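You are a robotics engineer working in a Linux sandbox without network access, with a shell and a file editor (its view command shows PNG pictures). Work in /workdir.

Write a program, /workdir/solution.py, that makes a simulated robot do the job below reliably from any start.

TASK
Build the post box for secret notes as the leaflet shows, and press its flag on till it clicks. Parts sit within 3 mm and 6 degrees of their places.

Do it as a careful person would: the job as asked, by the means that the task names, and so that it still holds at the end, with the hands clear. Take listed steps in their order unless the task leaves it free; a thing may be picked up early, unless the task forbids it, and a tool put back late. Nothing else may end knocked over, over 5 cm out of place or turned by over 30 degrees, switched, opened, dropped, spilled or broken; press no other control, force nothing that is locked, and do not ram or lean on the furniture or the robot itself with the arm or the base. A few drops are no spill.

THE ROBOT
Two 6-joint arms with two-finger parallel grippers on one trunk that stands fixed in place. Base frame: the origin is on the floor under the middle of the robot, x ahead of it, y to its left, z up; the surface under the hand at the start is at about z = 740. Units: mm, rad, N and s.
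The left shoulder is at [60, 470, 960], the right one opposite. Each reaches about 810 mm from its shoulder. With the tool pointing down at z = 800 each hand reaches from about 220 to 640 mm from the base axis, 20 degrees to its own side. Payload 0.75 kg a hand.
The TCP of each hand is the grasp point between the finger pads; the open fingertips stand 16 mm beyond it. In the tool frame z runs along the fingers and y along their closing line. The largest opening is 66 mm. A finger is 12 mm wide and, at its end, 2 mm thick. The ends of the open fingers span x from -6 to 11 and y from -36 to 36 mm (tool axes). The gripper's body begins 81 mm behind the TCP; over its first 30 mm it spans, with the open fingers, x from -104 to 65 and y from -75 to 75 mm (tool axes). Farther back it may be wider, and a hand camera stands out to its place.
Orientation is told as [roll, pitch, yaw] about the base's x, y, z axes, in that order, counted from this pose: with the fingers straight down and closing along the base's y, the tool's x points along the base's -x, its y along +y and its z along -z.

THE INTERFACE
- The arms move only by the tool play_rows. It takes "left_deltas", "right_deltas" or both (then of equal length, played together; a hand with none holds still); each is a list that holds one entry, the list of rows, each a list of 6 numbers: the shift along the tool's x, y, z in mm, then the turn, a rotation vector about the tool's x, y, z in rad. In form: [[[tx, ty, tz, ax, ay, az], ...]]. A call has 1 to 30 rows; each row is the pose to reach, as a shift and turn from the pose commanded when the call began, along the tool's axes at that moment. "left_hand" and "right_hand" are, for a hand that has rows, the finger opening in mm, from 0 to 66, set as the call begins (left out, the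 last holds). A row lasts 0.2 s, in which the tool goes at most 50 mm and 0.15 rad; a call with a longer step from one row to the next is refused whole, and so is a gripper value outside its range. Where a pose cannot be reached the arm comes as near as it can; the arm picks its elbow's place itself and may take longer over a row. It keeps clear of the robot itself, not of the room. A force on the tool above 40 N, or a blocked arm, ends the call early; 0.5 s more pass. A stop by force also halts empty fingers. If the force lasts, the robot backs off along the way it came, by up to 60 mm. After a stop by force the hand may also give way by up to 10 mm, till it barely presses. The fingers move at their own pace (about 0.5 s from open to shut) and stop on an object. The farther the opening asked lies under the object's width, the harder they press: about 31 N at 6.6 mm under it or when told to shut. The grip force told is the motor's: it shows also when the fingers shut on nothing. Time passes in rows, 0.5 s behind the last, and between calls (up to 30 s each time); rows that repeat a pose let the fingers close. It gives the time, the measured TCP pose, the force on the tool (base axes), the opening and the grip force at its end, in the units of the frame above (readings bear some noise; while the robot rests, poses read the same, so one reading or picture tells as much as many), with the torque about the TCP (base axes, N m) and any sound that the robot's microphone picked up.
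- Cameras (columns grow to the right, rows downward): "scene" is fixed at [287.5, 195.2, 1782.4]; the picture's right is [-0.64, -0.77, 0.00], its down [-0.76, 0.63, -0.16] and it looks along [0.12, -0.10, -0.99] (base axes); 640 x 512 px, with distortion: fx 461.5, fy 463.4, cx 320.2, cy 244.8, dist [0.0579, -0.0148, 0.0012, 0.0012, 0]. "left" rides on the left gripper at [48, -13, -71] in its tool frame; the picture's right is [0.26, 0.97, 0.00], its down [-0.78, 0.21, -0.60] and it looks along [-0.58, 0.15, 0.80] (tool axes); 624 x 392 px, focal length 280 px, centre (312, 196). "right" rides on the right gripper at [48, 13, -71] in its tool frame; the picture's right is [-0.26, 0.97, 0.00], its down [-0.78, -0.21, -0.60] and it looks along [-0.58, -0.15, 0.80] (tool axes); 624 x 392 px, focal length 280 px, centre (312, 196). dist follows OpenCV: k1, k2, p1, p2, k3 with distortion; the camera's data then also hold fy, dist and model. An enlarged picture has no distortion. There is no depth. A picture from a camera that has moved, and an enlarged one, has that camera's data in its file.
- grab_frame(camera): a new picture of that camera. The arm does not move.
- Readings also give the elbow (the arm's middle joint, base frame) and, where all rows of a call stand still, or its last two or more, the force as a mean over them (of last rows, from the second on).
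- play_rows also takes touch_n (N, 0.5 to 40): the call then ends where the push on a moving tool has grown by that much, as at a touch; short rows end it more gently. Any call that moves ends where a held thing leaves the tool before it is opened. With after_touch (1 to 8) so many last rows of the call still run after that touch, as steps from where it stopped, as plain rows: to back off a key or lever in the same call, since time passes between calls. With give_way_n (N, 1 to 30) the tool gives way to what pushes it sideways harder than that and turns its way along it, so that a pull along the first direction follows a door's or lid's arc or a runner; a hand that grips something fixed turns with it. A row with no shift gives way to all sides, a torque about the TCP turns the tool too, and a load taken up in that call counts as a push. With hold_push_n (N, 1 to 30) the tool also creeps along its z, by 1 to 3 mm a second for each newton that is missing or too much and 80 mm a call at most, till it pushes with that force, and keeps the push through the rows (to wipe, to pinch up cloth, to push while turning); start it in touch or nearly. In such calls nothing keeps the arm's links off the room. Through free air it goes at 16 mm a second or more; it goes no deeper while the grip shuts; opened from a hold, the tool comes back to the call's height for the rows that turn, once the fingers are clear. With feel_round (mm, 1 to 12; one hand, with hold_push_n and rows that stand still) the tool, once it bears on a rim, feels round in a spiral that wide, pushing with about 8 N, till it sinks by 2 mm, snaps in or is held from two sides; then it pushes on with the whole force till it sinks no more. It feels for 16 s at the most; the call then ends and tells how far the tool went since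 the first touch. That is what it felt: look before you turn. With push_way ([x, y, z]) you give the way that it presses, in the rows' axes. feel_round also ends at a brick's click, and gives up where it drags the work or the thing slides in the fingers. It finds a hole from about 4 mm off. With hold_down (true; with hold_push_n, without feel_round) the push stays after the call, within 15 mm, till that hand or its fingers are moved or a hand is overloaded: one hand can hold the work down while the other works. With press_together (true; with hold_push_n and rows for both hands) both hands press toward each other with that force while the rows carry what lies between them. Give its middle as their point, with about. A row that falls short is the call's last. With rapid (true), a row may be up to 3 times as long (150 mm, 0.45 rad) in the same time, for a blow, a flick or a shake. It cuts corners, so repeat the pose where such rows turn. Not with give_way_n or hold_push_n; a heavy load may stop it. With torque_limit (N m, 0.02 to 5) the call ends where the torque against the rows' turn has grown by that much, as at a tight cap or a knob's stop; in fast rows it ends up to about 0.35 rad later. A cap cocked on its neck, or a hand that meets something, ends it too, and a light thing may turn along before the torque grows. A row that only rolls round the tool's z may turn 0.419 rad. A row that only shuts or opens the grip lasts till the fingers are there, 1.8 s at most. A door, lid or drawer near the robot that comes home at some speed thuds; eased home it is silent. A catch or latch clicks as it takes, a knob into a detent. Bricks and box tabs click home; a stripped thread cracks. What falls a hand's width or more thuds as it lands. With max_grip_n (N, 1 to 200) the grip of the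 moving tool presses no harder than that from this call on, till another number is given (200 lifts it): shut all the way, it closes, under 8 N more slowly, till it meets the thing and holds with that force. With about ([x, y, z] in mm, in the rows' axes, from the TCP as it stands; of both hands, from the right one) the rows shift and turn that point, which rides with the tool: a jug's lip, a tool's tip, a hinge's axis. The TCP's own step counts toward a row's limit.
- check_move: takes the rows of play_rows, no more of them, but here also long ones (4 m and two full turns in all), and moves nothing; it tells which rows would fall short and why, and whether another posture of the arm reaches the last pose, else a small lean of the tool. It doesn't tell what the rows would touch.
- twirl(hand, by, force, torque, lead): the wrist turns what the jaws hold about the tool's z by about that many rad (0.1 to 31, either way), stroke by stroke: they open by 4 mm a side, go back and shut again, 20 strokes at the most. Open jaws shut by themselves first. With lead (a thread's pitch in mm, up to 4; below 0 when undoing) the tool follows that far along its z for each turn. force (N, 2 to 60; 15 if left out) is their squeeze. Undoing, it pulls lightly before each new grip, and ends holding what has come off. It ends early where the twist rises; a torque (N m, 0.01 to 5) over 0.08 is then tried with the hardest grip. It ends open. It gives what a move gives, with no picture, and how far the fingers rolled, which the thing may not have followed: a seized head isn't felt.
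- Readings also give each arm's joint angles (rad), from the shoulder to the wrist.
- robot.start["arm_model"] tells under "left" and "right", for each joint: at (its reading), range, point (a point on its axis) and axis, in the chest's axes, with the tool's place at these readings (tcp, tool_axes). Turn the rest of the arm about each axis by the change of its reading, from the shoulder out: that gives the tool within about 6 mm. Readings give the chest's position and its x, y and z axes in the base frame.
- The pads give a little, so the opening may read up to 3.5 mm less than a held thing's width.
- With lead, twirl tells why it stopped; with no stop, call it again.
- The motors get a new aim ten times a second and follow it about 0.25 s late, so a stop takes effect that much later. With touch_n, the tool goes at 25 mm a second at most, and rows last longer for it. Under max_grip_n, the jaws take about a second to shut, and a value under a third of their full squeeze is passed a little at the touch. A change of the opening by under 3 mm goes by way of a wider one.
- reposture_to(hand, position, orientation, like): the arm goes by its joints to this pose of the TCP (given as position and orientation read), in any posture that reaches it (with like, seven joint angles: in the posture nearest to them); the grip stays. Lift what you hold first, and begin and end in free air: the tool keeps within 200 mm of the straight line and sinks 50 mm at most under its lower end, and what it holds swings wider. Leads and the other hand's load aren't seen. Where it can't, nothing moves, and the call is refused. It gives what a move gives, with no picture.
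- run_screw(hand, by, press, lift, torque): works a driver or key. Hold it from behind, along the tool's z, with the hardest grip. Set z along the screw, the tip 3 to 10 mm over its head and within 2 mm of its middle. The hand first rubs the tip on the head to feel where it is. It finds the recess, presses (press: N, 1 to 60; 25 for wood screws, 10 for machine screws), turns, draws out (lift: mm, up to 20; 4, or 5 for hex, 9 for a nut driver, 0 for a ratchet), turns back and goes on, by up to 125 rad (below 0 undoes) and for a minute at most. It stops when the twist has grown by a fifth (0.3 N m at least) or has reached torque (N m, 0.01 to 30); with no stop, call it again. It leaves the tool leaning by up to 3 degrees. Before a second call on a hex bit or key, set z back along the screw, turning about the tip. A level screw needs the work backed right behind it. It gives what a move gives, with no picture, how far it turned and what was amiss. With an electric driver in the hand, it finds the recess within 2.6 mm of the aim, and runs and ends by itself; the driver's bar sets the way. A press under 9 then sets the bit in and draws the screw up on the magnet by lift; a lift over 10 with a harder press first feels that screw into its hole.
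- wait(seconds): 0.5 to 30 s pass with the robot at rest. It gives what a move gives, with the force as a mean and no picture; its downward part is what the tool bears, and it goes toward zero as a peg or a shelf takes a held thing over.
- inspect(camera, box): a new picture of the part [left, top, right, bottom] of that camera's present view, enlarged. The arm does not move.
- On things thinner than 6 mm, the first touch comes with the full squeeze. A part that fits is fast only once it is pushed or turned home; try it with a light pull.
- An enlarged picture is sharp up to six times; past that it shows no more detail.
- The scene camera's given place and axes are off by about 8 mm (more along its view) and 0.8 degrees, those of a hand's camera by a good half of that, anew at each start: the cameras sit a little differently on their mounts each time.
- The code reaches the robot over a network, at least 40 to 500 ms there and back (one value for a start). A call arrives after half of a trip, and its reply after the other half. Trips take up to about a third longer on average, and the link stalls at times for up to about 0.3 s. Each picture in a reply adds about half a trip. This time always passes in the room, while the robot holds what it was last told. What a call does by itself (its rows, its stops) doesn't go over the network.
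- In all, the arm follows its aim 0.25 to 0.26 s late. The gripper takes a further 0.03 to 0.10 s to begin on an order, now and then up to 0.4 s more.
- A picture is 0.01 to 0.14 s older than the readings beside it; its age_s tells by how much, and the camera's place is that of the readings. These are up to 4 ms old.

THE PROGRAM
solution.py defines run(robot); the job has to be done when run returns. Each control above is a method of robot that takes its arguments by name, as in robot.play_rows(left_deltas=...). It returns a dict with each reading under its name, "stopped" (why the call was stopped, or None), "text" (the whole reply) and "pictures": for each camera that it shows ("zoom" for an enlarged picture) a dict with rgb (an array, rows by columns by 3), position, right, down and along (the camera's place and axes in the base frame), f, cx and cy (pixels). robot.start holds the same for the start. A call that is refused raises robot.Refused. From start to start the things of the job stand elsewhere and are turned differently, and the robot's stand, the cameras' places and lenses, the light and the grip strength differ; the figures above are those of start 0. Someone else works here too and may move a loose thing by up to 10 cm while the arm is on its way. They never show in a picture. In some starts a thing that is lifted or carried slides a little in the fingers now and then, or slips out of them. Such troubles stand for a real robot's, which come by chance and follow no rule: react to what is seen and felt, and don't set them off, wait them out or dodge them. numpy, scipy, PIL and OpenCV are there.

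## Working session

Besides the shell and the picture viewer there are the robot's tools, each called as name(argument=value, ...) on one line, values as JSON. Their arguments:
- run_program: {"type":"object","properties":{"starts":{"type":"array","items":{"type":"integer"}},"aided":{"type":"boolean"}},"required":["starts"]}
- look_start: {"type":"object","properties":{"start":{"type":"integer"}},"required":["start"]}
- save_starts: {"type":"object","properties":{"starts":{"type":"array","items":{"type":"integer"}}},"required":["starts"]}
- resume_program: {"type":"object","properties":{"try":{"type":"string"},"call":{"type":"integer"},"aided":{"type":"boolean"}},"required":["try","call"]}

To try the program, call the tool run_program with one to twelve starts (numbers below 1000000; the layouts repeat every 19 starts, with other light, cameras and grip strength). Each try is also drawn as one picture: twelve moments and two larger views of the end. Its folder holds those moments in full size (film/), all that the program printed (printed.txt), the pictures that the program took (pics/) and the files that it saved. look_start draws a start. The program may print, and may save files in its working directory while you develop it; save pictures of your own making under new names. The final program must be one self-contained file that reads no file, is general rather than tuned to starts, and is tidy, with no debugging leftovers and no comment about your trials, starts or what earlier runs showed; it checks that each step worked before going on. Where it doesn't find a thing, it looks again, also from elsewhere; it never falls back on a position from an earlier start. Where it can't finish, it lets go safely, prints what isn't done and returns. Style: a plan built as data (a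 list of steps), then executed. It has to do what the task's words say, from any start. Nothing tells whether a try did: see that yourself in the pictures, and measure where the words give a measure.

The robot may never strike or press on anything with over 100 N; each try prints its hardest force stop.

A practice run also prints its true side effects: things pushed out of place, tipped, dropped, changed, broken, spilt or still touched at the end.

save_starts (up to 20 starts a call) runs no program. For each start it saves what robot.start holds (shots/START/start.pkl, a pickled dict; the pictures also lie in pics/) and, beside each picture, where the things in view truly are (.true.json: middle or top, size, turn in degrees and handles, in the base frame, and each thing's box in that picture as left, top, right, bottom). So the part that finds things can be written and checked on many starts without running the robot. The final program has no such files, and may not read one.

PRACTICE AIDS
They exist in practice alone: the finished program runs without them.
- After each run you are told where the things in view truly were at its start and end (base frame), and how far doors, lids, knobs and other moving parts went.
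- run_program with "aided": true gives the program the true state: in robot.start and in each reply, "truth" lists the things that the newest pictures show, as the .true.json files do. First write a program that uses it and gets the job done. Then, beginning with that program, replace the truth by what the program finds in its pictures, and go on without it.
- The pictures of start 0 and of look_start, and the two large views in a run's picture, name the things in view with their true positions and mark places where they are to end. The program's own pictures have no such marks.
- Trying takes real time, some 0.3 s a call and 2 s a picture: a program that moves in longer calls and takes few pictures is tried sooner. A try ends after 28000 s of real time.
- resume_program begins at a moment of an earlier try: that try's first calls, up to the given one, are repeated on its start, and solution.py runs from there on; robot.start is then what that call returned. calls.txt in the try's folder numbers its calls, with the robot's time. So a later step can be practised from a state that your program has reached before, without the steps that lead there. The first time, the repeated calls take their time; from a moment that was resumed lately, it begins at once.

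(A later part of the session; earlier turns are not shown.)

```bash
cd /workdir; ls; ls dev dev/src runs; wc -l dev/src/*.py dev/*.py; cat dev/src/10_geometry.py dev/src/20_shapes.py
```

```text
dev
pics
runs
shots
solution.py
start0
dev:
__pycache__
a.png
b.png
build.py
c.png
col.py
d.png
dbg.py
e.png
ex0.py
ex1.py
ex2.py
ex3.py
ex4.py
ex5.py
fing.py
fing2.py
fk1.py
fk2.py
layouts.pkl
m.py
m0.png
m1.png
m2.png
m3.png
m4.png
meas.py
meas2.py
mont.py
p.py
sol.py
src
vis.py
xl.py

dev/src:
10_geometry.py
20_shapes.py
30_vision.py
40_arm.py

runs:
002_start1
003_start6
004_start6
005_start6
006_start6
007_start25
007_start6
008_start6
009_start6
010_start6
011_start1
011_start3
011_start6
012_start3
012_start6
013_start6
014_start6
015_start6
016_start6
017_start6
018_start6
   123 dev/src/10_geometry.py
   222 dev/src/20_shapes.py
   278 dev/src/30_vision.py
   257 dev/src/40_arm.py
     5 dev/build.py
    20 dev/col.py
    22 dev/dbg.py
    41 dev/ex0.py
    14 dev/ex1.py
    84 dev/ex2.py
    16 dev/ex3.py
    21 dev/ex4.py
    21 dev/ex5.py
    50 dev/fing.py
    33 dev/fing2.py
    44 dev/fk1.py
    36 dev/fk2.py
    18 dev/m.py
    64 dev/meas.py
    30 dev/meas2.py
    12 dev/mont.py
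    12 dev/p.py
   880 dev/sol.py
    82 dev/vis.py
    57 dev/xl.py
  2442 total
"""Builds the note post box: base, four posts, four walls, roof and flag.

Every part is located by fitting its edges in the pictures. One hand carries a
part while the other hand's camera watches it go in. Units: mm, rad, N, s.
"""
import functools
import itertools
import math

import cv2
import numpy as np
from numpy.linalg import inv, norm
from scipy.ndimage import gaussian_filter1d
from scipy.optimize import least_squares
from scipy.spatial.transform import Rotation

TABLE = 740.0
UP = np.array([0.0, 0.0, 1.0])
DOWNWARD = np.diag([-1.0, 1.0, -1.0])  # tool axes at orientation [0, 0, 0]
QUARTER = np.pi / 2


class Trouble(Exception):
    """A step did not work out."""


# ---------------------------------------------------------------- geometry

def unit(v):
    v = np.asarray(v, float)
    return v / np.maximum(norm(v, axis=-1, keepdims=True), 1e-12)


def skew(v):
    return np.array([[0, -v[2], v[1]], [v[2], 0, -v[0]], [-v[1], v[0], 0.0]])


def turn(vector):
    """The rotation matrix of a rotation vector."""
    angle = max(float(np.sqrt(np.dot(vector, vector))), 1e-12)
    k = skew(np.asarray(vector) / angle)
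    return np.eye(3) + np.sin(angle) * k + (1 - np.cos(angle)) * k @ k


def rotvec(rotation):
    axis = np.array([rotation[2, 1] - rotation[1, 2], rotation[0, 2] - rotation[2, 0], rotation[1, 0] - rotation[0, 1]])
    sine, cosine = math.sqrt(axis @ axis) / 2, (rotation.trace() - 1) / 2
    if cosine < -0.9:
        return Rotation.from_matrix(rotation).as_rotvec()
    return axis * (math.atan2(sine, cosine) / max(2 * sine, 1e-12))


def spin(angle):
    c, s = math.cos(angle), math.sin(angle)
    return np.array([[c, -s, 0], [s, c, 0], [0, 0, 1.0]])


def pitch(angle):
    c, s = math.cos(angle), math.sin(angle)
    return np.array([[c, 0, s], [0, 1.0, 0], [-s, 0, c]])


def pose(position=(0, 0, 0), rotation=np.eye(3)):
    result = np.eye(4)
    result[:3, :3], result[:3, 3] = rotation, position
    return result


def upright(x, y, yaw, z=TABLE):
    return pose((x, y, z), spin(yaw))


def yaw_of(frame):
    return np.arctan2(frame[1, 0] - frame[0, 1], frame[0, 0] + frame[1, 1])


def tilt_of(frame):
    return np.arccos(np.clip(frame[2, 2], -1, 1))


def wrap(angle, period=2 * np.pi):
    return (angle + period / 2) % period - period / 2


def apply(frame, points):
    return np.asarray(points, float) @ frame[:3, :3].T + frame[:3, 3]


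def shifted(frame, offset):
    return pose(frame[:3, 3] + offset, frame[:3, :3])


def nudged(frame, twist):
    """The frame moved by a shift and a turn about its own origin, in base axes."""
    return pose(frame[:3, 3] + twist[:3], turn(twist[3:]) @ frame[:3, :3])


def difference(frame, other):
    """The twist that takes the other frame to this one."""
    return np.r_[frame[:3, 3] - other[:3, 3], rotvec(frame[:3, :3] @ other[:3, :3].T)]


def line(start, end, step=25.0):
    """Frames along the straight way from start to end, without the start."""
    twist = difference(end, start)
    count = int(max(norm(twist[:3]), 300 * norm(twist[3:])) / step) + 1
    return [nudged(start, twist * (i + 1) / count) for i in range(count)]


def about(point, vector):
    """A turn about a point."""
    rotation = turn(vector)
    return pose(point - rotation @ point, rotation)


def rectangle(half_x, half_y, x=0.0, y=0.0):
    return [(x - half_x, y - half_y), (x + half_x, y - half_y),
            (x + half_x, y + half_y), (x - half_x, y + half_y)]


def grid(*axes):
    return np.array(list(itertools.product(*axes)), float)


# ---------------------------------------------------------------- the parts

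WOOD, RED, BLUE, YELLOW, WHITE, BLACK, GREEN = range(7)
ON_EDGE = np.array([[0, 0, 1.0], [1, 0, 0], [0, 1, 0]])  # stands a drawn outline up in the y-z plane


class Shape:
    """Sample points on a part's edges, and the boxes that fill it."""

    def __init__(self, colour):
        self.colour = colour
        self.samples, self.boxes, self.edges = [], [], 0

    def edge(self, start, end, face_a, face_b, radius=0.0, colour=None):
        """An edge between two faces; with no faces, one flank of a cylinder."""
        start, end = np.array(start, float), np.array(end, float)
        length = norm(end - start)
        margin = min(1.5 / length, 0.35)
        for share in np.linspace(margin, 1 - margin, int(np.clip(length / 3, 2, 20))):
            self.samples.append(np.r_[start + (end - start) * share, (end - start) / length, face_a, face_b,
                                      radius, self.colour if colour is None else colour, self.edges])
        self.edges += 1

    def prism(self, outline, low, high, radius=0.0, axes=np.eye(3), ends=(-1, 1), sides=True, colour=None):
        corners = np.c_[np.array(outline, float), np.zeros(len(outline))]
        along = unit(np.roll(corners, -1, 0) - corners)
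        outward = np.cross(along, UP)
        for i, j in zip(range(len(corners)), np.roll(range(len(corners)), -1)):
            edges = [(corners[i] + UP * z, corners[j] + UP * z, UP * end, outward[i])
                     for end, z in ((-1, low), (1, high)) if end in ends]
            if sides and np.cross(along[i], along[j])[2] > 0:
                edges.append((corners[j] + UP * low, corners[j] + UP * high, outward[i], outward[j]))
            for edge in edges:
                self.edge(*(np.array(edge) @ axes.T), radius, colour)

    def cylinder(self, size, low, high, radius, ends=(-1, 1), colour=None):
        colour = self.colour if colour is None else colour
        count = 28 if size > 5 else 12
        for end in ends:
            for i in range(count):
                out = turn(UP * 2 * np.pi * i / count)[:, 0]
                self.samples.append(np.r_[out * size + UP * (high if end > 0 else low), np.cross(UP, out),
                                          UP * end, out, radius, colour, self.edges + 4 * i // count])
            self.edges += 4
        for flank in (-size, size):
            self.edge(UP * low, UP * high, 0 * UP, 0 * UP, flank, colour)
        for x, y in ((0.92, 0.38), (0.71, 0.71), (0.38, 0.92)):
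            self.box((-x * size, -y * size, low), (x * size, y * size, high))

    def box(self, low, high):
        self.boxes.append((low, high))

    def finish(self):
        table = np.array(self.samples)
        self.points, self.tangents, self.face_a, self.face_b = (table[:, i:i + 3] for i in (0, 3, 6, 9))
        self.radii, self.colours, self.edge_of = table[:, 12], table[:, 13].astype(int), table[:, 14].astype(int)
        self.boxes = np.array(self.boxes, float).reshape(-1, 2, 3)
        low, high = self.points.min(0), self.points.max(0)
        self.corners = grid(*zip(low, high))
        self.middle, self.radius = (low + high) / 2, norm(high - low) / 2
        self.sparse = self.points[np.unique(np.round(self.points / 7), axis=0, return_index=True)[1]]
        return self

    def outline(self, eye):
        """The edge points as seen from the eye: place, whether it shows, whether
        it is a silhouette, and the direction away from the part."""
        sight = unit(eye - self.points)
        a, b = (self.face_a * sight).sum(1), (self.face_b * sight).sum(1)
        flank = ~self.face_a.any(1)
        bisector = self.face_a + self.face_b
        away = unit(np.cross(self.tangents, sight))
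        away *= np.sign(np.where(flank, self.radii, (away * bisector).sum(1)))[:, None]
        silhouette = flank | (a * b < 0)
        core = self.points - bisector * (self.radii / (1 + (self.face_a * self.face_b).sum(1)))[:, None]
        points = core + np.abs(self.radii)[:, None] * np.where(silhouette[:, None], away, unit(bisector))
        shows = (flank | (np.maximum(a, b) > 0.08)) & ~self.hides(points, eye, -0.45)
        return points, shows, silhouette, away

    def hides(self, points, eye, margin):
        """Which of the points this shape covers from the eye."""
        rays = (eye - points)[:, None]
        rays = np.where(np.abs(rays) < 1e-9, 1e-9, rays)
        near = (self.boxes[:, 0] - margin - points[:, None]) / rays
        far = (self.boxes[:, 1] + margin - points[:, None]) / rays
        enter, leave = np.minimum(near, far).max(2), np.maximum(near, far).min(2)
        return ((enter < leave) & (leave * norm(rays, axis=2) > 1.5) & (enter < 1)).any(1)

    def distance(self, points):
        """How far each point is from the solid."""
        beyond = np.maximum(self.boxes[:, 0] - points[:, None], points[:, None] - self.boxes[:, 1])
        return norm(np.maximum(beyond, 0), axis=2).min(1)


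# Each part's origin is the middle of its underside.
BASE_TOP, SOCKET_FLOOR, SOCKET_PLACE, SOCKET_HALF = 20.0, 6.0, 42.0, 10.3
POST_HEIGHT, WALL_HEIGHT, PLUG_HEIGHT, KNOB_TOP, PEG_TOP = 90.0, 75.0, 6.0, 41.0, 50.0
RACK_SLOTS = ((-57.0, RED), (-19.0, BLUE), (19.0, YELLOW), (57.0, BLUE))


def base_shape():
    shape = Shape(WOOD)
    shape.prism(rectangle(62, 62), 0, BASE_TOP)
    inner, outer = SOCKET_PLACE - SOCKET_HALF, SOCKET_PLACE + SOCKET_HALF
    for x, y in rectangle(SOCKET_PLACE, SOCKET_PLACE):
        shape.prism(rectangle(SOCKET_HALF, SOCKET_HALF, x, y)[::-1], SOCKET_FLOOR, BASE_TOP, ends=(1,), sides=False)
    for low, high in ((-62, -outer), (-inner, inner), (outer, 62)):
        shape.box((low, -62, 0), (high, 62, BASE_TOP))
        shape.box((-62, low, 0), (62, high, BASE_TOP))
    return shape.finish()


def post_shape():
    """A post with its grooves facing +x and +y."""
    shape, g = Shape(WOOD), 2.3
    shape.prism([(-10, -10), (10, -10), (10, -g), (5, -g), (5, g), (10, g), (10, 10), (g, 10), (g, 5), (-g, 5),
                 (-g, 10), (-10, 10)], 0, POST_HEIGHT, 0.9)
    for low, high in (((-10, -10), (10, -g)), ((-10, -10), (-g, 10)), ((-10, -10), (5, 5)), ((g, g), (10, 10))):
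        shape.box((*low, 0), (*high, POST_HEIGHT))
    return shape.finish()


def wall_shape(colour):
    """A wall in the y-z plane; the slotted one shows its envelope toward -x."""
    shape, w, h, c = Shape(colour), 36.5, WALL_HEIGHT, 3.0
    shape.prism([(c - w, 0), (w - c, 0), (w, c), (w, h - c), (w - c, h), (c - w, h), (-w, h - c), (-w, c)],
                -2, 2, 0.2, ON_EDGE, sides=False)
    shape.box((-2, -w, c), (2, w, h - c))
    shape.box((-2, c - w, 0), (2, w - c, h))
    return shape.finish()


def rack_shape():
    shape = Shape(WHITE)
    shape.prism(rectangle(75, 48), 0, 18)
    shape.box((-75, -48, 0), (75, 48, 18))
    return shape.finish()


def roof_shape():
    shape, a, b = Shape(RED), 39.0, 31.0
    shape.prism(rectangle(58, 58), PLUG_HEIGHT, PLUG_HEIGHT + 4, 0.8)
    shape.box((-58, -58, PLUG_HEIGHT), (58, 58, PLUG_HEIGHT + 4))
    for half, top in ((45, 14), (32, 18), (18, 22)):
        shape.box((-half, -half, PLUG_HEIGHT), (half, half, top))
    shape.box((-a, -b, 0), (a, b, PLUG_HEIGHT))
    shape.box((-b, -a, 0), (b, a, PLUG_HEIGHT))
    shape.cylinder(11, 24, KNOB_TOP, 0.8, colour=WOOD)
    shape.cylinder(3, KNOB_TOP, PEG_TOP, 1.0, ends=(1,), colour=WOOD)
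    return shape.finish()


def flag_shape():
    """The flag with its pennant toward +y."""
    shape = Shape(WHITE)
    shape.cylinder(9, 0, 16, 0.8)
    shape.cylinder(2, 16, 55, 0, ends=())
    shape.prism([(2, 40), (26, 48), (2, 56)], -0.5, 0.5, 0, ON_EDGE, sides=False, colour=YELLOW)
    shape.box((-0.5, 0, 44), (0.5, 14, 52))
    return shape.finish()


FINGERTIP = np.array([(10.3, 8.45, 1.0), (7.27, 0.47, 17.1), (-2.68, 0.17, 16.5), (-8.38, 1.77, 1.0)])


def finger_shape(opening):
    """The outline of both fingertips as the hand's own camera sees it, in tool axes."""
    shape = Shape(BLACK)
    for side in (-1, 1):
        corners = (FINGERTIP + (0, opening / 2, 0)) * (1, side, 1)
        inside = corners.mean(0) + (0, 3 * side, -5)
        for start, end in zip(corners, corners[1:]):
            sight = unit(np.array([48, 0, -71]) - start)
            away = unit(np.cross(end - start, sight))
            away *= np.sign(away @ (start - inside))
            for offset in (0.0, 0.5):
                shape.edge(start + unit(end - start) * offset, end, unit(away + sight), unit(away - sight))
    return shape.finish()


@functools.cache
def hand_shape(opening):
    """The boxes that hold the gripper, in tool axes."""
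    shape = Shape(BLACK)
    for low, high, back, front, thick in ((7, 17, -6, 9, 5), (-3, 7, -9, 12, 10), (-15, -3, -12, 15, 15),
                                          (-30, -15, -15, 18, 21), (-50, -30, -20, 22, 30), (-81, -50, -28, 28, 42)):
        shape.box((back, opening / 2, low), (front, opening / 2 + thick, high))
        shape.box((back, -opening / 2 - thick, low), (front, -opening / 2, high))
    shape.box((25, -40, -95), (72, 40, -58))
    shape.box((-104, -75, -111), (65, 75, -81))
    shape.box((-50, -50, -240), (50, 50, -111))
    shape.boxes = np.array(shape.boxes, float)
    shape.points = shape.sparse = np.vstack([grid(*zip(low, high)) for low, high in shape.boxes])
    shape.middle, shape.radius = np.array([0, 0, -110.0]), 160.0
    return shape


SHAPES = {"base": base_shape(), "post": post_shape(), "rack": rack_shape(), "roof": roof_shape(),
          "flag": flag_shape(), "red wall": wall_shape(RED), "blue wall": wall_shape(BLUE),
          "yellow wall": wall_shape(YELLOW)}


class Body:
    """Something with a pose in the base frame: a part or a camera."""

    def __init__(self, kind, frame, shape=None):
        self.kind, self.frame = kind, frame
        self.shape = shape or SHAPES.get(kind)
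        self.seat = None  # once built in: its pose on the base

    @property
    def position(self):
        return self.frame[:3, 3]

    @property
    def middle(self):
        return apply(self.frame, self.shape.middle)

    @property
    def corners(self):
        return apply(self.frame, self.shape.corners)
```

```bash
cd /workdir; cat dev/src/30_vision.py
```

```text
# ---------------------------------------------------------------- seeing

def chroma(rgb):
    logs = np.log(rgb + 8.0)
    return logs[..., 0] - logs[..., 1], logs[..., 2] - logs[..., 1]


def colour_cast(rgb):
    """How a camera tints its pictures, judged by the green table."""
    a, b = chroma(rgb.astype(np.float32))
    table = (a < -0.07) & (b < -0.05) & (a + b < -0.2) & (rgb[..., 1] > 60)
    if table.mean() < 0.03:
        return np.array([0.01, -0.06])
    return np.array([np.median(a[table]) + 0.22, np.median(b[table]) + 0.15])


class View:
    """A picture without distortion, and the camera that took it."""

    def __init__(self, picture, camera, cast):
        self.camera, self.f = camera, picture["f"]
        self.centre = np.array([picture["cx"], picture["cy"]]) - 0.5
        self.rgb = picture["rgb"].astype(np.float32)
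        self.size = np.array(self.rgb.shape[1::-1])
        smooth = cv2.GaussianBlur(self.rgb, (0, 0), 0.8)
        a, b = chroma(smooth)
        a, b, light = a - cast[0], b - cast[1], smooth.max(2)
        hue, strength = np.degrees(np.arctan2(-b, a)), np.hypot(a, b)
        robot = (light < 24) | ((light < 62) & (strength < 0.27))
        self.masks = np.array([
            (hue > 28) & (hue < 108) & (strength > 0.14) & ~robot,
            (np.abs(hue) < 28) & (strength > 0.3) & ~robot,
            (hue > -165) & (hue < -60) & (strength > 0.15) & ~robot,
            (hue > 66) & (hue < 112) & (strength > 0.42) & ~robot,
            (strength < 0.2) & (light > 62),
            robot,
            ((hue > 112) | (hue < -165)) & (strength > 0.12) & ~robot])
        thick = cv2.morphologyEx(robot.astype(np.uint8), cv2.MORPH_OPEN, np.ones((5, 5), np.uint8))
        self.covered = cv2.dilate(thick, np.ones((7, 7), np.uint8)) > 0
        self.edge_maps = {}

    def project(self, points):
        local = apply(inv(self.camera.frame), points)
        return local[..., :2] / np.maximum(local[..., 2:], 1.0) * self.f + self.centre

    def ray(self, pixels):
        flat = (np.asarray(pixels, float) - self.centre) / self.f
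        return unit(np.concatenate([flat, np.ones_like(flat[..., :1])], -1)) @ self.camera.frame[:3, :3].T

    def at_height(self, pixels, z):
        ray = self.ray(pixels)
        return self.camera.position + ray * (z - self.camera.position[2]) / np.minimum(ray[..., 2:], -1e-3)

    def scale(self, point):
        """Pixels to the millimetre at a point."""
        return self.f / max(apply(inv(self.camera.frame), point)[2], 1.0)

    def inside(self, pixels, margin=3):
        return ((pixels > margin) & (pixels < self.size - 1 - margin)).all(-1)

    def index(self, pixels):
        whole = np.clip(np.round(pixels), 0, self.size - 1).astype(int)
        return whole[..., 1], whole[..., 0]

    def sample(self, pixels):
        pixels = pixels.astype(np.float32)
        return cv2.remap(self.rgb, pixels[..., 0], pixels[..., 1], cv2.INTER_LINEAR, borderMode=cv2.BORDER_REPLICATE)

    def edge_map(self, colour, step):
        """For eight directions, how much each spot of the picture shrunk by step
        looks like an edge beside this colour."""
        if (colour, step) not in self.edge_maps:
            def shrink(image):
                return cv2.resize(image.astype(np.float32), None, fx=1 / step, fy=1 / step,
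                                  interpolation=cv2.INTER_AREA)
            logs = cv2.GaussianBlur(np.log(shrink(self.rgb) + 25), (0, 0), 1.1)
            gx, gy = cv2.Sobel(logs, -1, 1, 0) / 8, cv2.Sobel(logs, -1, 0, 1) / 8
            near = cv2.dilate(shrink(self.masks[colour]), np.ones((3, 3), np.uint8))
            unknown = (shrink(self.covered) > 0.5) & (colour != BLACK)
            maps = []
            for angle in np.arange(8) * np.pi / 8:
                c, s = np.cos(angle), np.sin(angle)
                across, along = norm(gx * c + gy * s, axis=2), norm(gy * c - gx * s, axis=2)
                maps.append(np.where(unknown, 0.3, near * (0.15 + 0.85 * np.clip((across - along) / 0.07, 0, 1))))
            self.edge_maps[colour, step] = np.array(maps, np.float32)
        return self.edge_maps[colour, step]


class Contour:
    """The edge points of a body that should show in a view."""

    def __init__(self, view, body, others=(), frame=None):
        frame = body.frame if frame is None else frame
        shape, eye = body.shape, view.camera.position
        points, shows, silhouette, away = shape.outline(apply(inv(frame), eye))
        world = apply(frame, points)
        for other in others:
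            if other is not body and shows.any():
                back = inv(other.frame)
                shows[shows] = ~other.shape.hides(apply(back, world[shows]), apply(back, eye), 0.3)
        pixels = view.project(world)
        along = view.project(apply(frame, points + 0.1 * shape.tangents)) - pixels
        shows &= norm(along, axis=1) > 0.02 * view.scale(world.mean(0))
        normals = unit(along[:, ::-1] * (1, -1))
        normals *= np.where(((view.project(apply(frame, points + 0.1 * away)) - pixels) * normals).sum(1) < 0,
                            -1, 1)[:, None]
        self.points, self.pixels, self.normals = points[shows], pixels[shows], normals[shows]
        self.silhouette, self.colours, self.edges = silhouette[shows], shape.colours[shows], shape.edge_of[shows]


class Match:
    """Where the picture's edges lie beside a body's contour, within reach pixels."""

    def __init__(self, view, body, others, reach):
        self.view, self.body = view, body
        contour = Contour(view, body, others)
        free = view.inside(contour.pixels)
        if body.shape.colour != BLACK:
            free &= ~view.covered[view.index(contour.pixels)]
        self.expected = int(free.sum())
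        pixels, normals = contour.pixels[free], contour.normals[free]
        offsets, found = self.search(pixels, normals, contour.colours[free], contour.silhouette[free], reach)
        self.points, self.normals = contour.points[free][found], normals[found]
        self.targets = (pixels + offsets[:, None] * normals)[found]
        self.offsets, self.edges = offsets[found], contour.edges[free][found]
        self.scale = view.scale(body.middle)

    def search(self, pixels, normals, colours, silhouette, reach):
        view, rows = self.view, np.arange(len(pixels))
        if not len(pixels):
            return np.zeros(0), np.zeros(0, bool)
        steps = np.arange(-np.ceil(reach) - 4, np.ceil(reach) + 4.1, 0.5)
        line = pixels[:, None] + steps[None, :, None] * normals[:, None]
        along = (normals[:, ::-1] * (1, -1))[:, None]
        profile = sum(view.sample(line + k * along) for k in (-1.5, -0.5, 0.5, 1.5)) / 4
        slope = 2 * norm(gaussian_filter1d(profile, 1.6, axis=1, order=1), axis=2)
        contrast = slope / (gaussian_filter1d(profile.mean(2), 2.5, axis=1) + 25)
        own = view.masks[(colours[:, None], *view.index(line))]
        inner = np.roll(own, 3, 1) | np.roll(own, 5, 1)
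        outer = np.roll(own, -3, 1) | np.roll(own, -5, 1)
        peak = (slope >= np.roll(slope, 1, 1)) & (slope > np.roll(slope, -1, 1)) & (np.abs(steps) <= reach)
        peak &= (inner | (outer & ~silhouette[:, None])) & (contrast > 0.022)
        if self.body.shape.colour != BLACK:
            peak &= ~view.covered[view.index(line)]
        merit = peak * np.minimum(contrast, 0.25) ** 0.7 * np.exp(-(steps / reach) ** 2)
        best = np.clip(merit.argmax(1), 1, len(steps) - 2)
        a, b, c = slope[rows, best - 1], slope[rows, best], slope[rows, best + 1]
        fraction = np.clip(0.5 * (a - c) / np.minimum(a - 2 * b + c, -1e-9), -0.5, 0.5)
        return steps[best] + 0.5 * fraction, merit[rows, best] > 0

    @property
    def agreeing(self):
        return int((np.abs(self.offsets) < 0.7 + 0.15 * self.scale).sum())


class Prior:
    """What is known of a body's pose beforehand: in the base frame, or on an anchor body.
    The spreads of shift and turn are along the body's own axes."""

    def __init__(self, body, shift, twist, anchor=None, frame=None):
        self.body, self.anchor = body, anchor
        self.frame = frame if frame is not None else inv(anchor.frame) @ body.frame if anchor else body.frame
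        self.spread = np.r_[np.ones(3) * shift, np.ones(3) * twist]


def standing(body, shift=20.0, twist=0.3):
    """The prior of a thing that stands on the table."""
    return Prior(body, (shift, shift, 0.1), (0.001, 0.001, twist),
                 frame=upright(*body.position[:2], yaw_of(body.frame)))


class Fit:
    """Moves the bodies and cameras that have priors till the bodies' edges lie on the pictures' edges."""

    def __init__(self, views, bodies, priors, others=(), reaches=(6, 4, 3, 2, 2)):
        self.free = list(dict.fromkeys(prior.body for prior in priors))
        others = list(dict.fromkeys([*bodies, *others]))
        for reach in reaches:
            self.matches = [Match(view, body, others, reach) for view in views for body in bodies]
            for _ in range(2):
                self.step(priors, reach)
        self.matches = [Match(view, body, others, 3) for view in views for body in bodies]

    def columns(self, body):
        start = 6 * self.free.index(body)
        return slice(start, start + 6)

    def step(self, priors, reach):
        size = 6 * len(self.free)
        blocks, errors = [], []
        for match in self.matches:
            view, body = match.view, match.body
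            world = apply(body.frame, match.points)
            local = apply(inv(view.camera.frame), world)
            error = ((view.project(world) - match.targets) * match.normals).sum(1)
            slope = np.c_[match.normals, -(match.normals * local[:, :2]).sum(1) / local[:, 2]]
            slope = (slope * view.f / local[:, 2:]) @ view.camera.frame[:3, :3].T
            block = np.zeros((len(error), size))
            for mover, sign in ((body, 1), (view.camera, -1)):
                if mover in self.free:
                    block[:, self.columns(mover)] = sign * np.c_[slope, np.cross(world - mover.position, slope)]
            noise = 0.5 + 0.15 * match.scale
            weight = 1 / noise / np.sqrt(1 + (error / max(0.3 * reach, 0.4 * noise)) ** 2) ** 1.5
            blocks.append(block * weight[:, None])
            errors.append(error * weight)
        for prior in priors:
            wanted = prior.anchor.frame @ prior.frame if prior.anchor else prior.frame
            weight = np.kron(np.eye(2), wanted[:3, :3].T) / prior.spread[:, None]
            block = np.zeros((6, size))
            block[:, self.columns(prior.body)] = weight
            if prior.anchor in self.free:
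                carry = np.eye(6)
                carry[:3, 3:] = -skew(wanted[:3, 3] - prior.anchor.position)
                block[:, self.columns(prior.anchor)] = -weight @ carry
            blocks.append(block)
            errors.append(weight @ difference(prior.body.frame, wanted))
        system = np.vstack(blocks)
        self.covariance = inv(system.T @ system)
        change = -self.covariance @ system.T @ np.concatenate(errors)
        for body in self.free:
            body.frame = nudged(body.frame, change[self.columns(body)])

    def support(self, body=None, camera=None):
        """The share of the expected edge points that the pictures bear out."""
        chosen = [m for m in self.matches if body in (None, m.body) and camera in (None, m.view.camera)]
        return sum(m.agreeing for m in chosen) / (sum(m.expected for m in chosen) + 8)


def slide(view, contours, reach):
    """The shift in pixels, up to reach, that lays contours best on the picture's edges, and its merit."""
    step = int(np.clip(round(reach / 22), 1, 4))
    span = int(reach / step) + 1
    total, count = np.zeros((2 * span + 1, 2 * span + 1), np.float32), 0
    for contour in contours:
        directions = np.round(np.arctan2(contour.normals[:, 1], contour.normals[:, 0]) * 8 / np.pi).astype(int) % 8
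        spots = np.round((contour.pixels + 0.5) / step - 0.5).astype(int)
        for (x, y), direction, colour in zip(spots, directions, contour.colours):
            layer = view.edge_map(colour, step)[direction]
            left, top = max(x - span, 0), max(y - span, 0)
            right, bottom = min(x + span + 1, layer.shape[1]), min(y + span + 1, layer.shape[0])
            if left < right and top < bottom:
                total[top - y + span:bottom - y + span, left - x + span:right - x + span] += \
                    layer[top:bottom, left:right] - 0.3
                count += 1
    offsets = np.arange(-span, span + 1)
    total = total / max(count, 20) - 0.04 * (offsets[:, None] ** 2 + offsets ** 2) / span ** 2
    y, x = np.unravel_index(total.argmax(), total.shape)
    return np.array([offsets[x], offsets[y]]) * step, float(total[y, x])


def aim_camera(view, bodies, others, reach, rolls=(0.0,), ranges=(0.0,)):
    """Turns the view's camera so that the bodies fall on their pictures, up to reach mm away."""
    camera, first = view.camera, view.camera.frame
    middle = np.mean([body.middle for body in bodies], 0)
    sight, best = middle - camera.position, None
    for roll, farther in itertools.product(rolls, ranges):
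        camera.frame = nudged(first, np.r_[-sight * farther, unit(sight) * roll])
        shift, merit = slide(view, [Contour(view, body, others) for body in bodies], reach * view.scale(middle))
        if best is None or merit > best[0]:
            seen = view.ray(view.project(middle) + shift)
            best = merit, nudged(camera.frame, np.r_[0, 0, 0, np.cross(seen, unit(middle - camera.position))])
    camera.frame = best[1]


def place_body(view, body, others, guesses, reach, level=False):
    """Each guessed pose slid, up to reach mm, onto the body's picture; the best come first.
    With level it slides at its height, else across the line of sight."""
    ranked = []
    for guess in guesses:
        middle = apply(guess, body.shape.middle)
        shift, merit = slide(view, [Contour(view, body, others, guess)], reach * view.scale(middle))
        pixel = view.project(middle) + shift
        moved = view.at_height(pixel, middle[2]) if level else \
            view.camera.position + view.ray(pixel) * norm(middle - view.camera.position)
        ranked.append((merit, shifted(guess, moved - middle)))
    return [frame for _, frame in sorted(ranked, key=lambda entry: -entry[0])]
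```

```bash
cd /workdir; cat dev/src/40_arm.py
```

```text
# ---------------------------------------------------------------- the arms

UPPER_ARM, ELBOW_BEND, FOREARM, HAND = 305.85, 0.196, 300.0, 199.75
REACH = 596.0  # how far the wrist may go from the shoulder
OPEN = 66


def picture_frame(picture):
    axes = np.array([picture["right"], picture["down"], picture["along"]]).T
    return pose(picture["position"], Rotation.from_matrix(axes).as_matrix())


class Arm:
    """One arm. Its frames are true ones: the readings corrected by the calibration."""

    def __init__(self, robot, name):
        self.robot, self.name = robot, name
        start, model = robot.start, robot.start["arm_model"][name]
        self.side = 1 if name == "left" else -1
        self.signs = np.array([-self.side, 1, 1, -self.side, 1, -self.side])
        self.shoulder = np.add(model["point"][1], start["chest position"])
        self.limits = np.delete(np.array(model["range"]), 2, 0) + (0.08, -0.08)
        self.offsets = np.zeros(6)
        self.read(start)
        self.given = start["pictures"][name]
        self.given_mount = inv(self.tool) @ picture_frame(self.given)
        self.mount = self.given_mount
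        self.cast = colour_cast(self.given["rgb"])
        self.sag = np.array([0, 22, 7, 0, 0, 0]) / 1000  # how far each joint rests from its command
        self.play_of = np.array([3.5, 12, 6, 3, 2, 4]) / 1000  # and how far friction holds it back
        self.command = None
        self.opening, self.load, self.grip = OPEN, None, None

    # kinematics

    def forward(self, q):
        upper, fore = q[1] + ELBOW_BEND, q[1] + q[2]
        out = UPPER_ARM * math.sin(upper) + FOREARM * math.sin(fore)
        wrist = self.shoulder + (out * math.cos(q[0]), out * math.sin(q[0]),
                                 UPPER_ARM * math.cos(upper) + FOREARM * math.cos(fore))
        rotation = spin(q[0]) @ pitch(fore) @ spin(q[3]) @ pitch(q[4]) @ spin(q[5])
        return pose(wrist + HAND * rotation[:, 2], rotation)

    def wrist(self, frame):
        """Where the wrist is from the shoulder."""
        return frame[:3, 3] - HAND * frame[:3, 2] - self.shoulder

    def inverse(self, frame):
        x, y, z = self.wrist(frame)
        out, far = math.hypot(x, y), min(math.sqrt(x * x + y * y + z * z), UPPER_ARM + FOREARM - 0.5)
        upper = math.atan2(out, z) - math.acos((UPPER_ARM ** 2 + far ** 2 - FOREARM ** 2) / (2 * UPPER_ARM * far))
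        fore = math.atan2(out - UPPER_ARM * math.sin(upper), z - UPPER_ARM * math.cos(upper))
        waist = math.atan2(y, x)
        r = (spin(waist) @ pitch(fore)).T @ frame[:3, :3]
        return np.array([waist, upper - ELBOW_BEND, fore - upper + ELBOW_BEND, math.atan2(r[1, 2], r[0, 2]),
                         math.acos(min(r[2, 2], 1)), math.atan2(r[2, 1], -r[2, 0])])

    def reaches(self, frame, margin=0.0):
        if not 230 < norm(self.wrist(frame)) < REACH - margin:
            return False
        q = self.inverse(frame) - self.offsets
        spare = np.minimum(q - self.limits[:, 0], self.limits[:, 1] - q)
        return spare.min() > margin / 100 and q[4] > 0.3 and abs(q[3]) < 1.7

    def read(self, reply):
        """Takes in a reply; the joint readings are refined by the finer position reading."""
        q = np.delete(reply[self.name + "_joint angles"], 2) * self.signs
        place = self.forward(q)[:3, 3]
        slopes = np.array([self.forward(q + step)[:3, 3] - place for step in np.eye(6) * 1e-4]).T * 1e4
        gain = slopes.T @ inv(slopes @ slopes.T + np.eye(3) * 200 ** 2 / 4)
        self.q = q + gain @ (reply[self.name + "_position"] - place)
        self.width = reply[self.name + "_gripper_width"]
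        self.force = np.array(reply[self.name + "_contact_force"])

    @property
    def tool(self):
        return self.forward(self.q + self.offsets)

    @property
    def camera(self):
        return self.tool @ self.mount

    # motion

    def took(self, reply):
        self.read(reply)
        if self.load:
            self.load.frame = self.tool @ self.grip
        return reply

    def anchor(self):
        """Makes the commanded pose known again, hardly moving the arm."""
        self.ways = np.zeros(6)
        self.aim = self.q.copy()
        self.command = self.forward(self.q - self.sag)
        self.took(self.robot.reposture_to(
            hand=self.name, position=self.command[:3, 3].tolist(), like=np.insert(self.q * self.signs, 2, 0).tolist(),
            orientation=Rotation.from_matrix(self.command[:3, :3] @ DOWNWARD).as_euler("xyz").tolist()))

    def commands(self, frames):
        """The poses to command so that the joints, which trail behind by their friction, run through the frames."""
        result, last = [], self.command
        for frame in frames:
            goal = self.inverse(frame) - self.offsets
            self.ways = np.clip(self.ways + (goal - self.aim) / 0.004, -1, 1)
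            self.aim = goal
            command = self.forward(goal - self.sag + self.ways * self.play_of)
            result += line(last, command, 44)
            last = command
        return result

    def play(self, commands, opening=None, **options):
        """Plays commanded poses; tells why the motion was stopped, if it was."""
        if opening is not None:
            self.opening = options[self.name + "_hand"] = opening
        for first in range(0, len(commands), 30):
            rows = [inv(self.command) @ command for command in commands[first:first + 30]]
            options[self.name + "_deltas"] = [[[*map(float, row[:3, 3]), *map(float, rotvec(row[:3, :3]))]
                                               for row in rows]]
            self.command = self.command @ rows[-1]
            reply = self.took(self.robot.play_rows(**options))
            if reply["stopped"]:
                self.anchor()
                return reply["stopped"]
        return None

    def follow(self, frames, free=True, **options):
        """Runs through true frames. In free air it learns how far the joints trail."""
        if self.command is None:
            self.anchor()
        if free:
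            self.aim, self.ways = self.q, np.zeros(6)
        before = self.q
        stopped = self.play(self.commands(frames), **options)
        if free and not stopped:
            error = np.clip(self.q - self.aim, -0.015, 0.015)
            self.sag = self.sag + error * np.where(np.abs(self.q - before) > 0.1, 0.5, 0.25)
            self.play_of = np.clip(self.play_of - 0.15 * error * self.ways, 0, 0.025)
        return stopped

    def move(self, frame, step=25.0, **options):
        return self.follow(line(self.tool, frame, step), **options)

    def settle(self, frame, tolerance, tip=(0, 0, 0), tries=8):
        """Corrects till a point on the tool is within tolerance (mm along x, y, z) of where the frame puts it."""
        for _ in range(tries):
            if (np.abs(apply(self.tool, tip) - apply(frame, tip)) < tolerance).all():
                return True
            self.follow([frame])
        return False

    def fingers(self, opening, **options):
        self.play([self.command] * 4, opening, **options)

    # seeing

    def picture(self, points=None, margin=10.0):
        """A view from the hand's camera, enlarged on the points if any are given."""
        picture = take_picture(self.robot, self.name, self.given, self.camera, points, margin)
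        return View(picture, Body("camera", self.camera), self.cast)

    def viewpoint(self, target, distance, azimuth, elevation, above=0.26):
        """The tool frame at which the camera sees the target over the fingertips, looking toward azimuth."""
        axes = spin(azimuth) @ pitch(elevation + above) @ np.array([[0, 0, 1.0], [-1, 0, 0], [0, -1, 0]])
        eye = target - distance * (spin(azimuth) @ pitch(elevation))[:, 0]
        return pose(eye, axes) @ inv(self.mount)

    def body(self, frame=None):
        return Body("hand", self.tool if frame is None else frame, hand_shape(round(self.width)))

    # travel

    def lowest(self, frame):
        points = apply(frame, hand_shape(self.opening).points)
        if self.load:
            points = np.vstack([points, apply(frame @ self.grip, self.load.shape.corners)])
        return points[:, 2].min()

    def raised(self, frame, floor):
        """The frame lifted till hand and load clear the floor, and drawn in till the arm reaches it."""
        frame = shifted(frame, UP * max(floor - self.lowest(frame), 0))
        wrist = self.wrist(frame)
        out, most = norm(wrist[:2]), math.sqrt(max((REACH - 4) ** 2 - wrist[2] ** 2, 1))
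        return shifted(frame, wrist * (1, 1, 0) * (np.clip(out, min(220, most), most) / out - 1))

    def route(self, goal, floor):
        """Up over the floor, across, and down to the goal."""
        start, end = self.raised(self.tool, floor), self.raised(goal, floor)
        q_start, q_end = self.inverse(start), self.inverse(end)
        count = int(max(norm(end[:3, 3] - start[:3, 3]) / 35, np.abs(q_end - q_start)[3:].max() / 0.11)) + 1
        across = []
        for share in np.arange(1, count + 1) / count:
            frame = self.forward(q_start + share * (q_end - q_start))
            wrist = self.wrist(start) + share * (self.wrist(end) - self.wrist(start))
            across.append(self.raised(shifted(frame, wrist - self.wrist(frame)), floor))
        return line(self.tool, start) + across + line(end, goal, 20)


def take_picture(robot, name, given, camera, points, margin):
    """A camera's whole picture, or the part of it that shows the points with a margin in mm."""
    if points is None:
        return robot.grab_frame(camera=name)["pictures"][name]
    local = apply(inv(camera), points)
    depth = np.maximum(local[:, 2:], 20.0)
    flat, size = local[:, :2] / depth, np.array(given["rgb"].shape[1::-1])
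    bulge = 1 + given.get("dist", [0])[0] * np.minimum((flat ** 2).sum(1, keepdims=True), 1)
    pixels, border = flat * bulge * given["f"] + (given["cx"], given["cy"]), margin * given["f"] / depth
    low, high = np.clip((pixels - border).min(0), 0, size), np.clip((pixels + border).max(0), 0, size)
    span = size * np.clip(((high - low) / size).max(), 1 / 6, 1)
    corner = np.clip((low + high - span) / 2, 0, size - span)
    return robot.inspect(camera=name, box=[int(round(v)) for v in (*corner, *(corner + span))])["pictures"]["zoom"]


class Sighting:
    """Where a hand's camera stood in one picture of a thing that rests on the table."""

    def __init__(self, arm, body, fit, view):
        self.arm, self.body, self.q = arm, body, arm.q.copy()
        self.assumed, self.camera = body.frame, view.camera.frame
        columns = fit.columns(view.camera)
        slack = np.diag([0.6, 0.6, 0.6, 0.003, 0.003, 0.003]) ** 2
        self.weight = np.linalg.cholesky(inv(4 * fit.covariance[columns, columns] + slack)).T


def calibrate(arms, sightings):
    """Finds the joints' offsets, the cameras' mounts and the sighted things' places. Gives each sighting's misfit."""
    bodies = list(dict.fromkeys(sighting.body for sighting in sightings))
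    first = [np.r_[body.position[:2], yaw_of(body.frame)] for body in bodies]
    arm_spread = np.r_[0.02, 0.02, 0.02, 0.05, 0.05, 0.05, 6.0, 6.0, 6.0, 0.006, 0.006, 0.006]
    spread = np.concatenate([arm_spread] * len(arms) + [(15.0, 15.0, 0.1)] * len(bodies))

    def misfits(scaled):
        values = scaled * spread
        for arm, own in zip(arms, values[:12 * len(arms)].reshape(-1, 12)):
            arm.offsets, arm.mount = own[:6], nudged(arm.given_mount, own[6:])
        for body, place, change in zip(bodies, first, values[12 * len(arms):].reshape(-1, 3)):
            body.frame = upright(*(place + change))
        return np.array([s.weight @ difference(
            s.assumed @ inv(s.body.frame) @ s.arm.forward(s.q + s.arm.offsets) @ s.arm.mount, s.camera)
            for s in sightings])

    solution = least_squares(lambda scaled: np.r_[misfits(scaled).ravel(), scaled], np.zeros(len(spread)),
                             loss="soft_l1", f_scale=2.0, max_nfev=25)
    return norm(misfits(solution.x), axis=1)


def clearance(frame, opening, bodies):
    """How near a hand at this frame comes to the table and the bodies."""
    hand, back = hand_shape(opening), inv(frame)
    corners = apply(frame, hand.points)
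    gaps = [corners[:, 2].min() - TABLE]
    for body in bodies:
        if hand.distance(apply(back, body.middle[None]))[0] < body.shape.radius + 30:
            gaps.append(hand.distance(apply(back @ body.frame, body.shape.sparse)).min())
            gaps.append(body.shape.distance(apply(inv(body.frame), corners)).min())
    return min(gaps)
```

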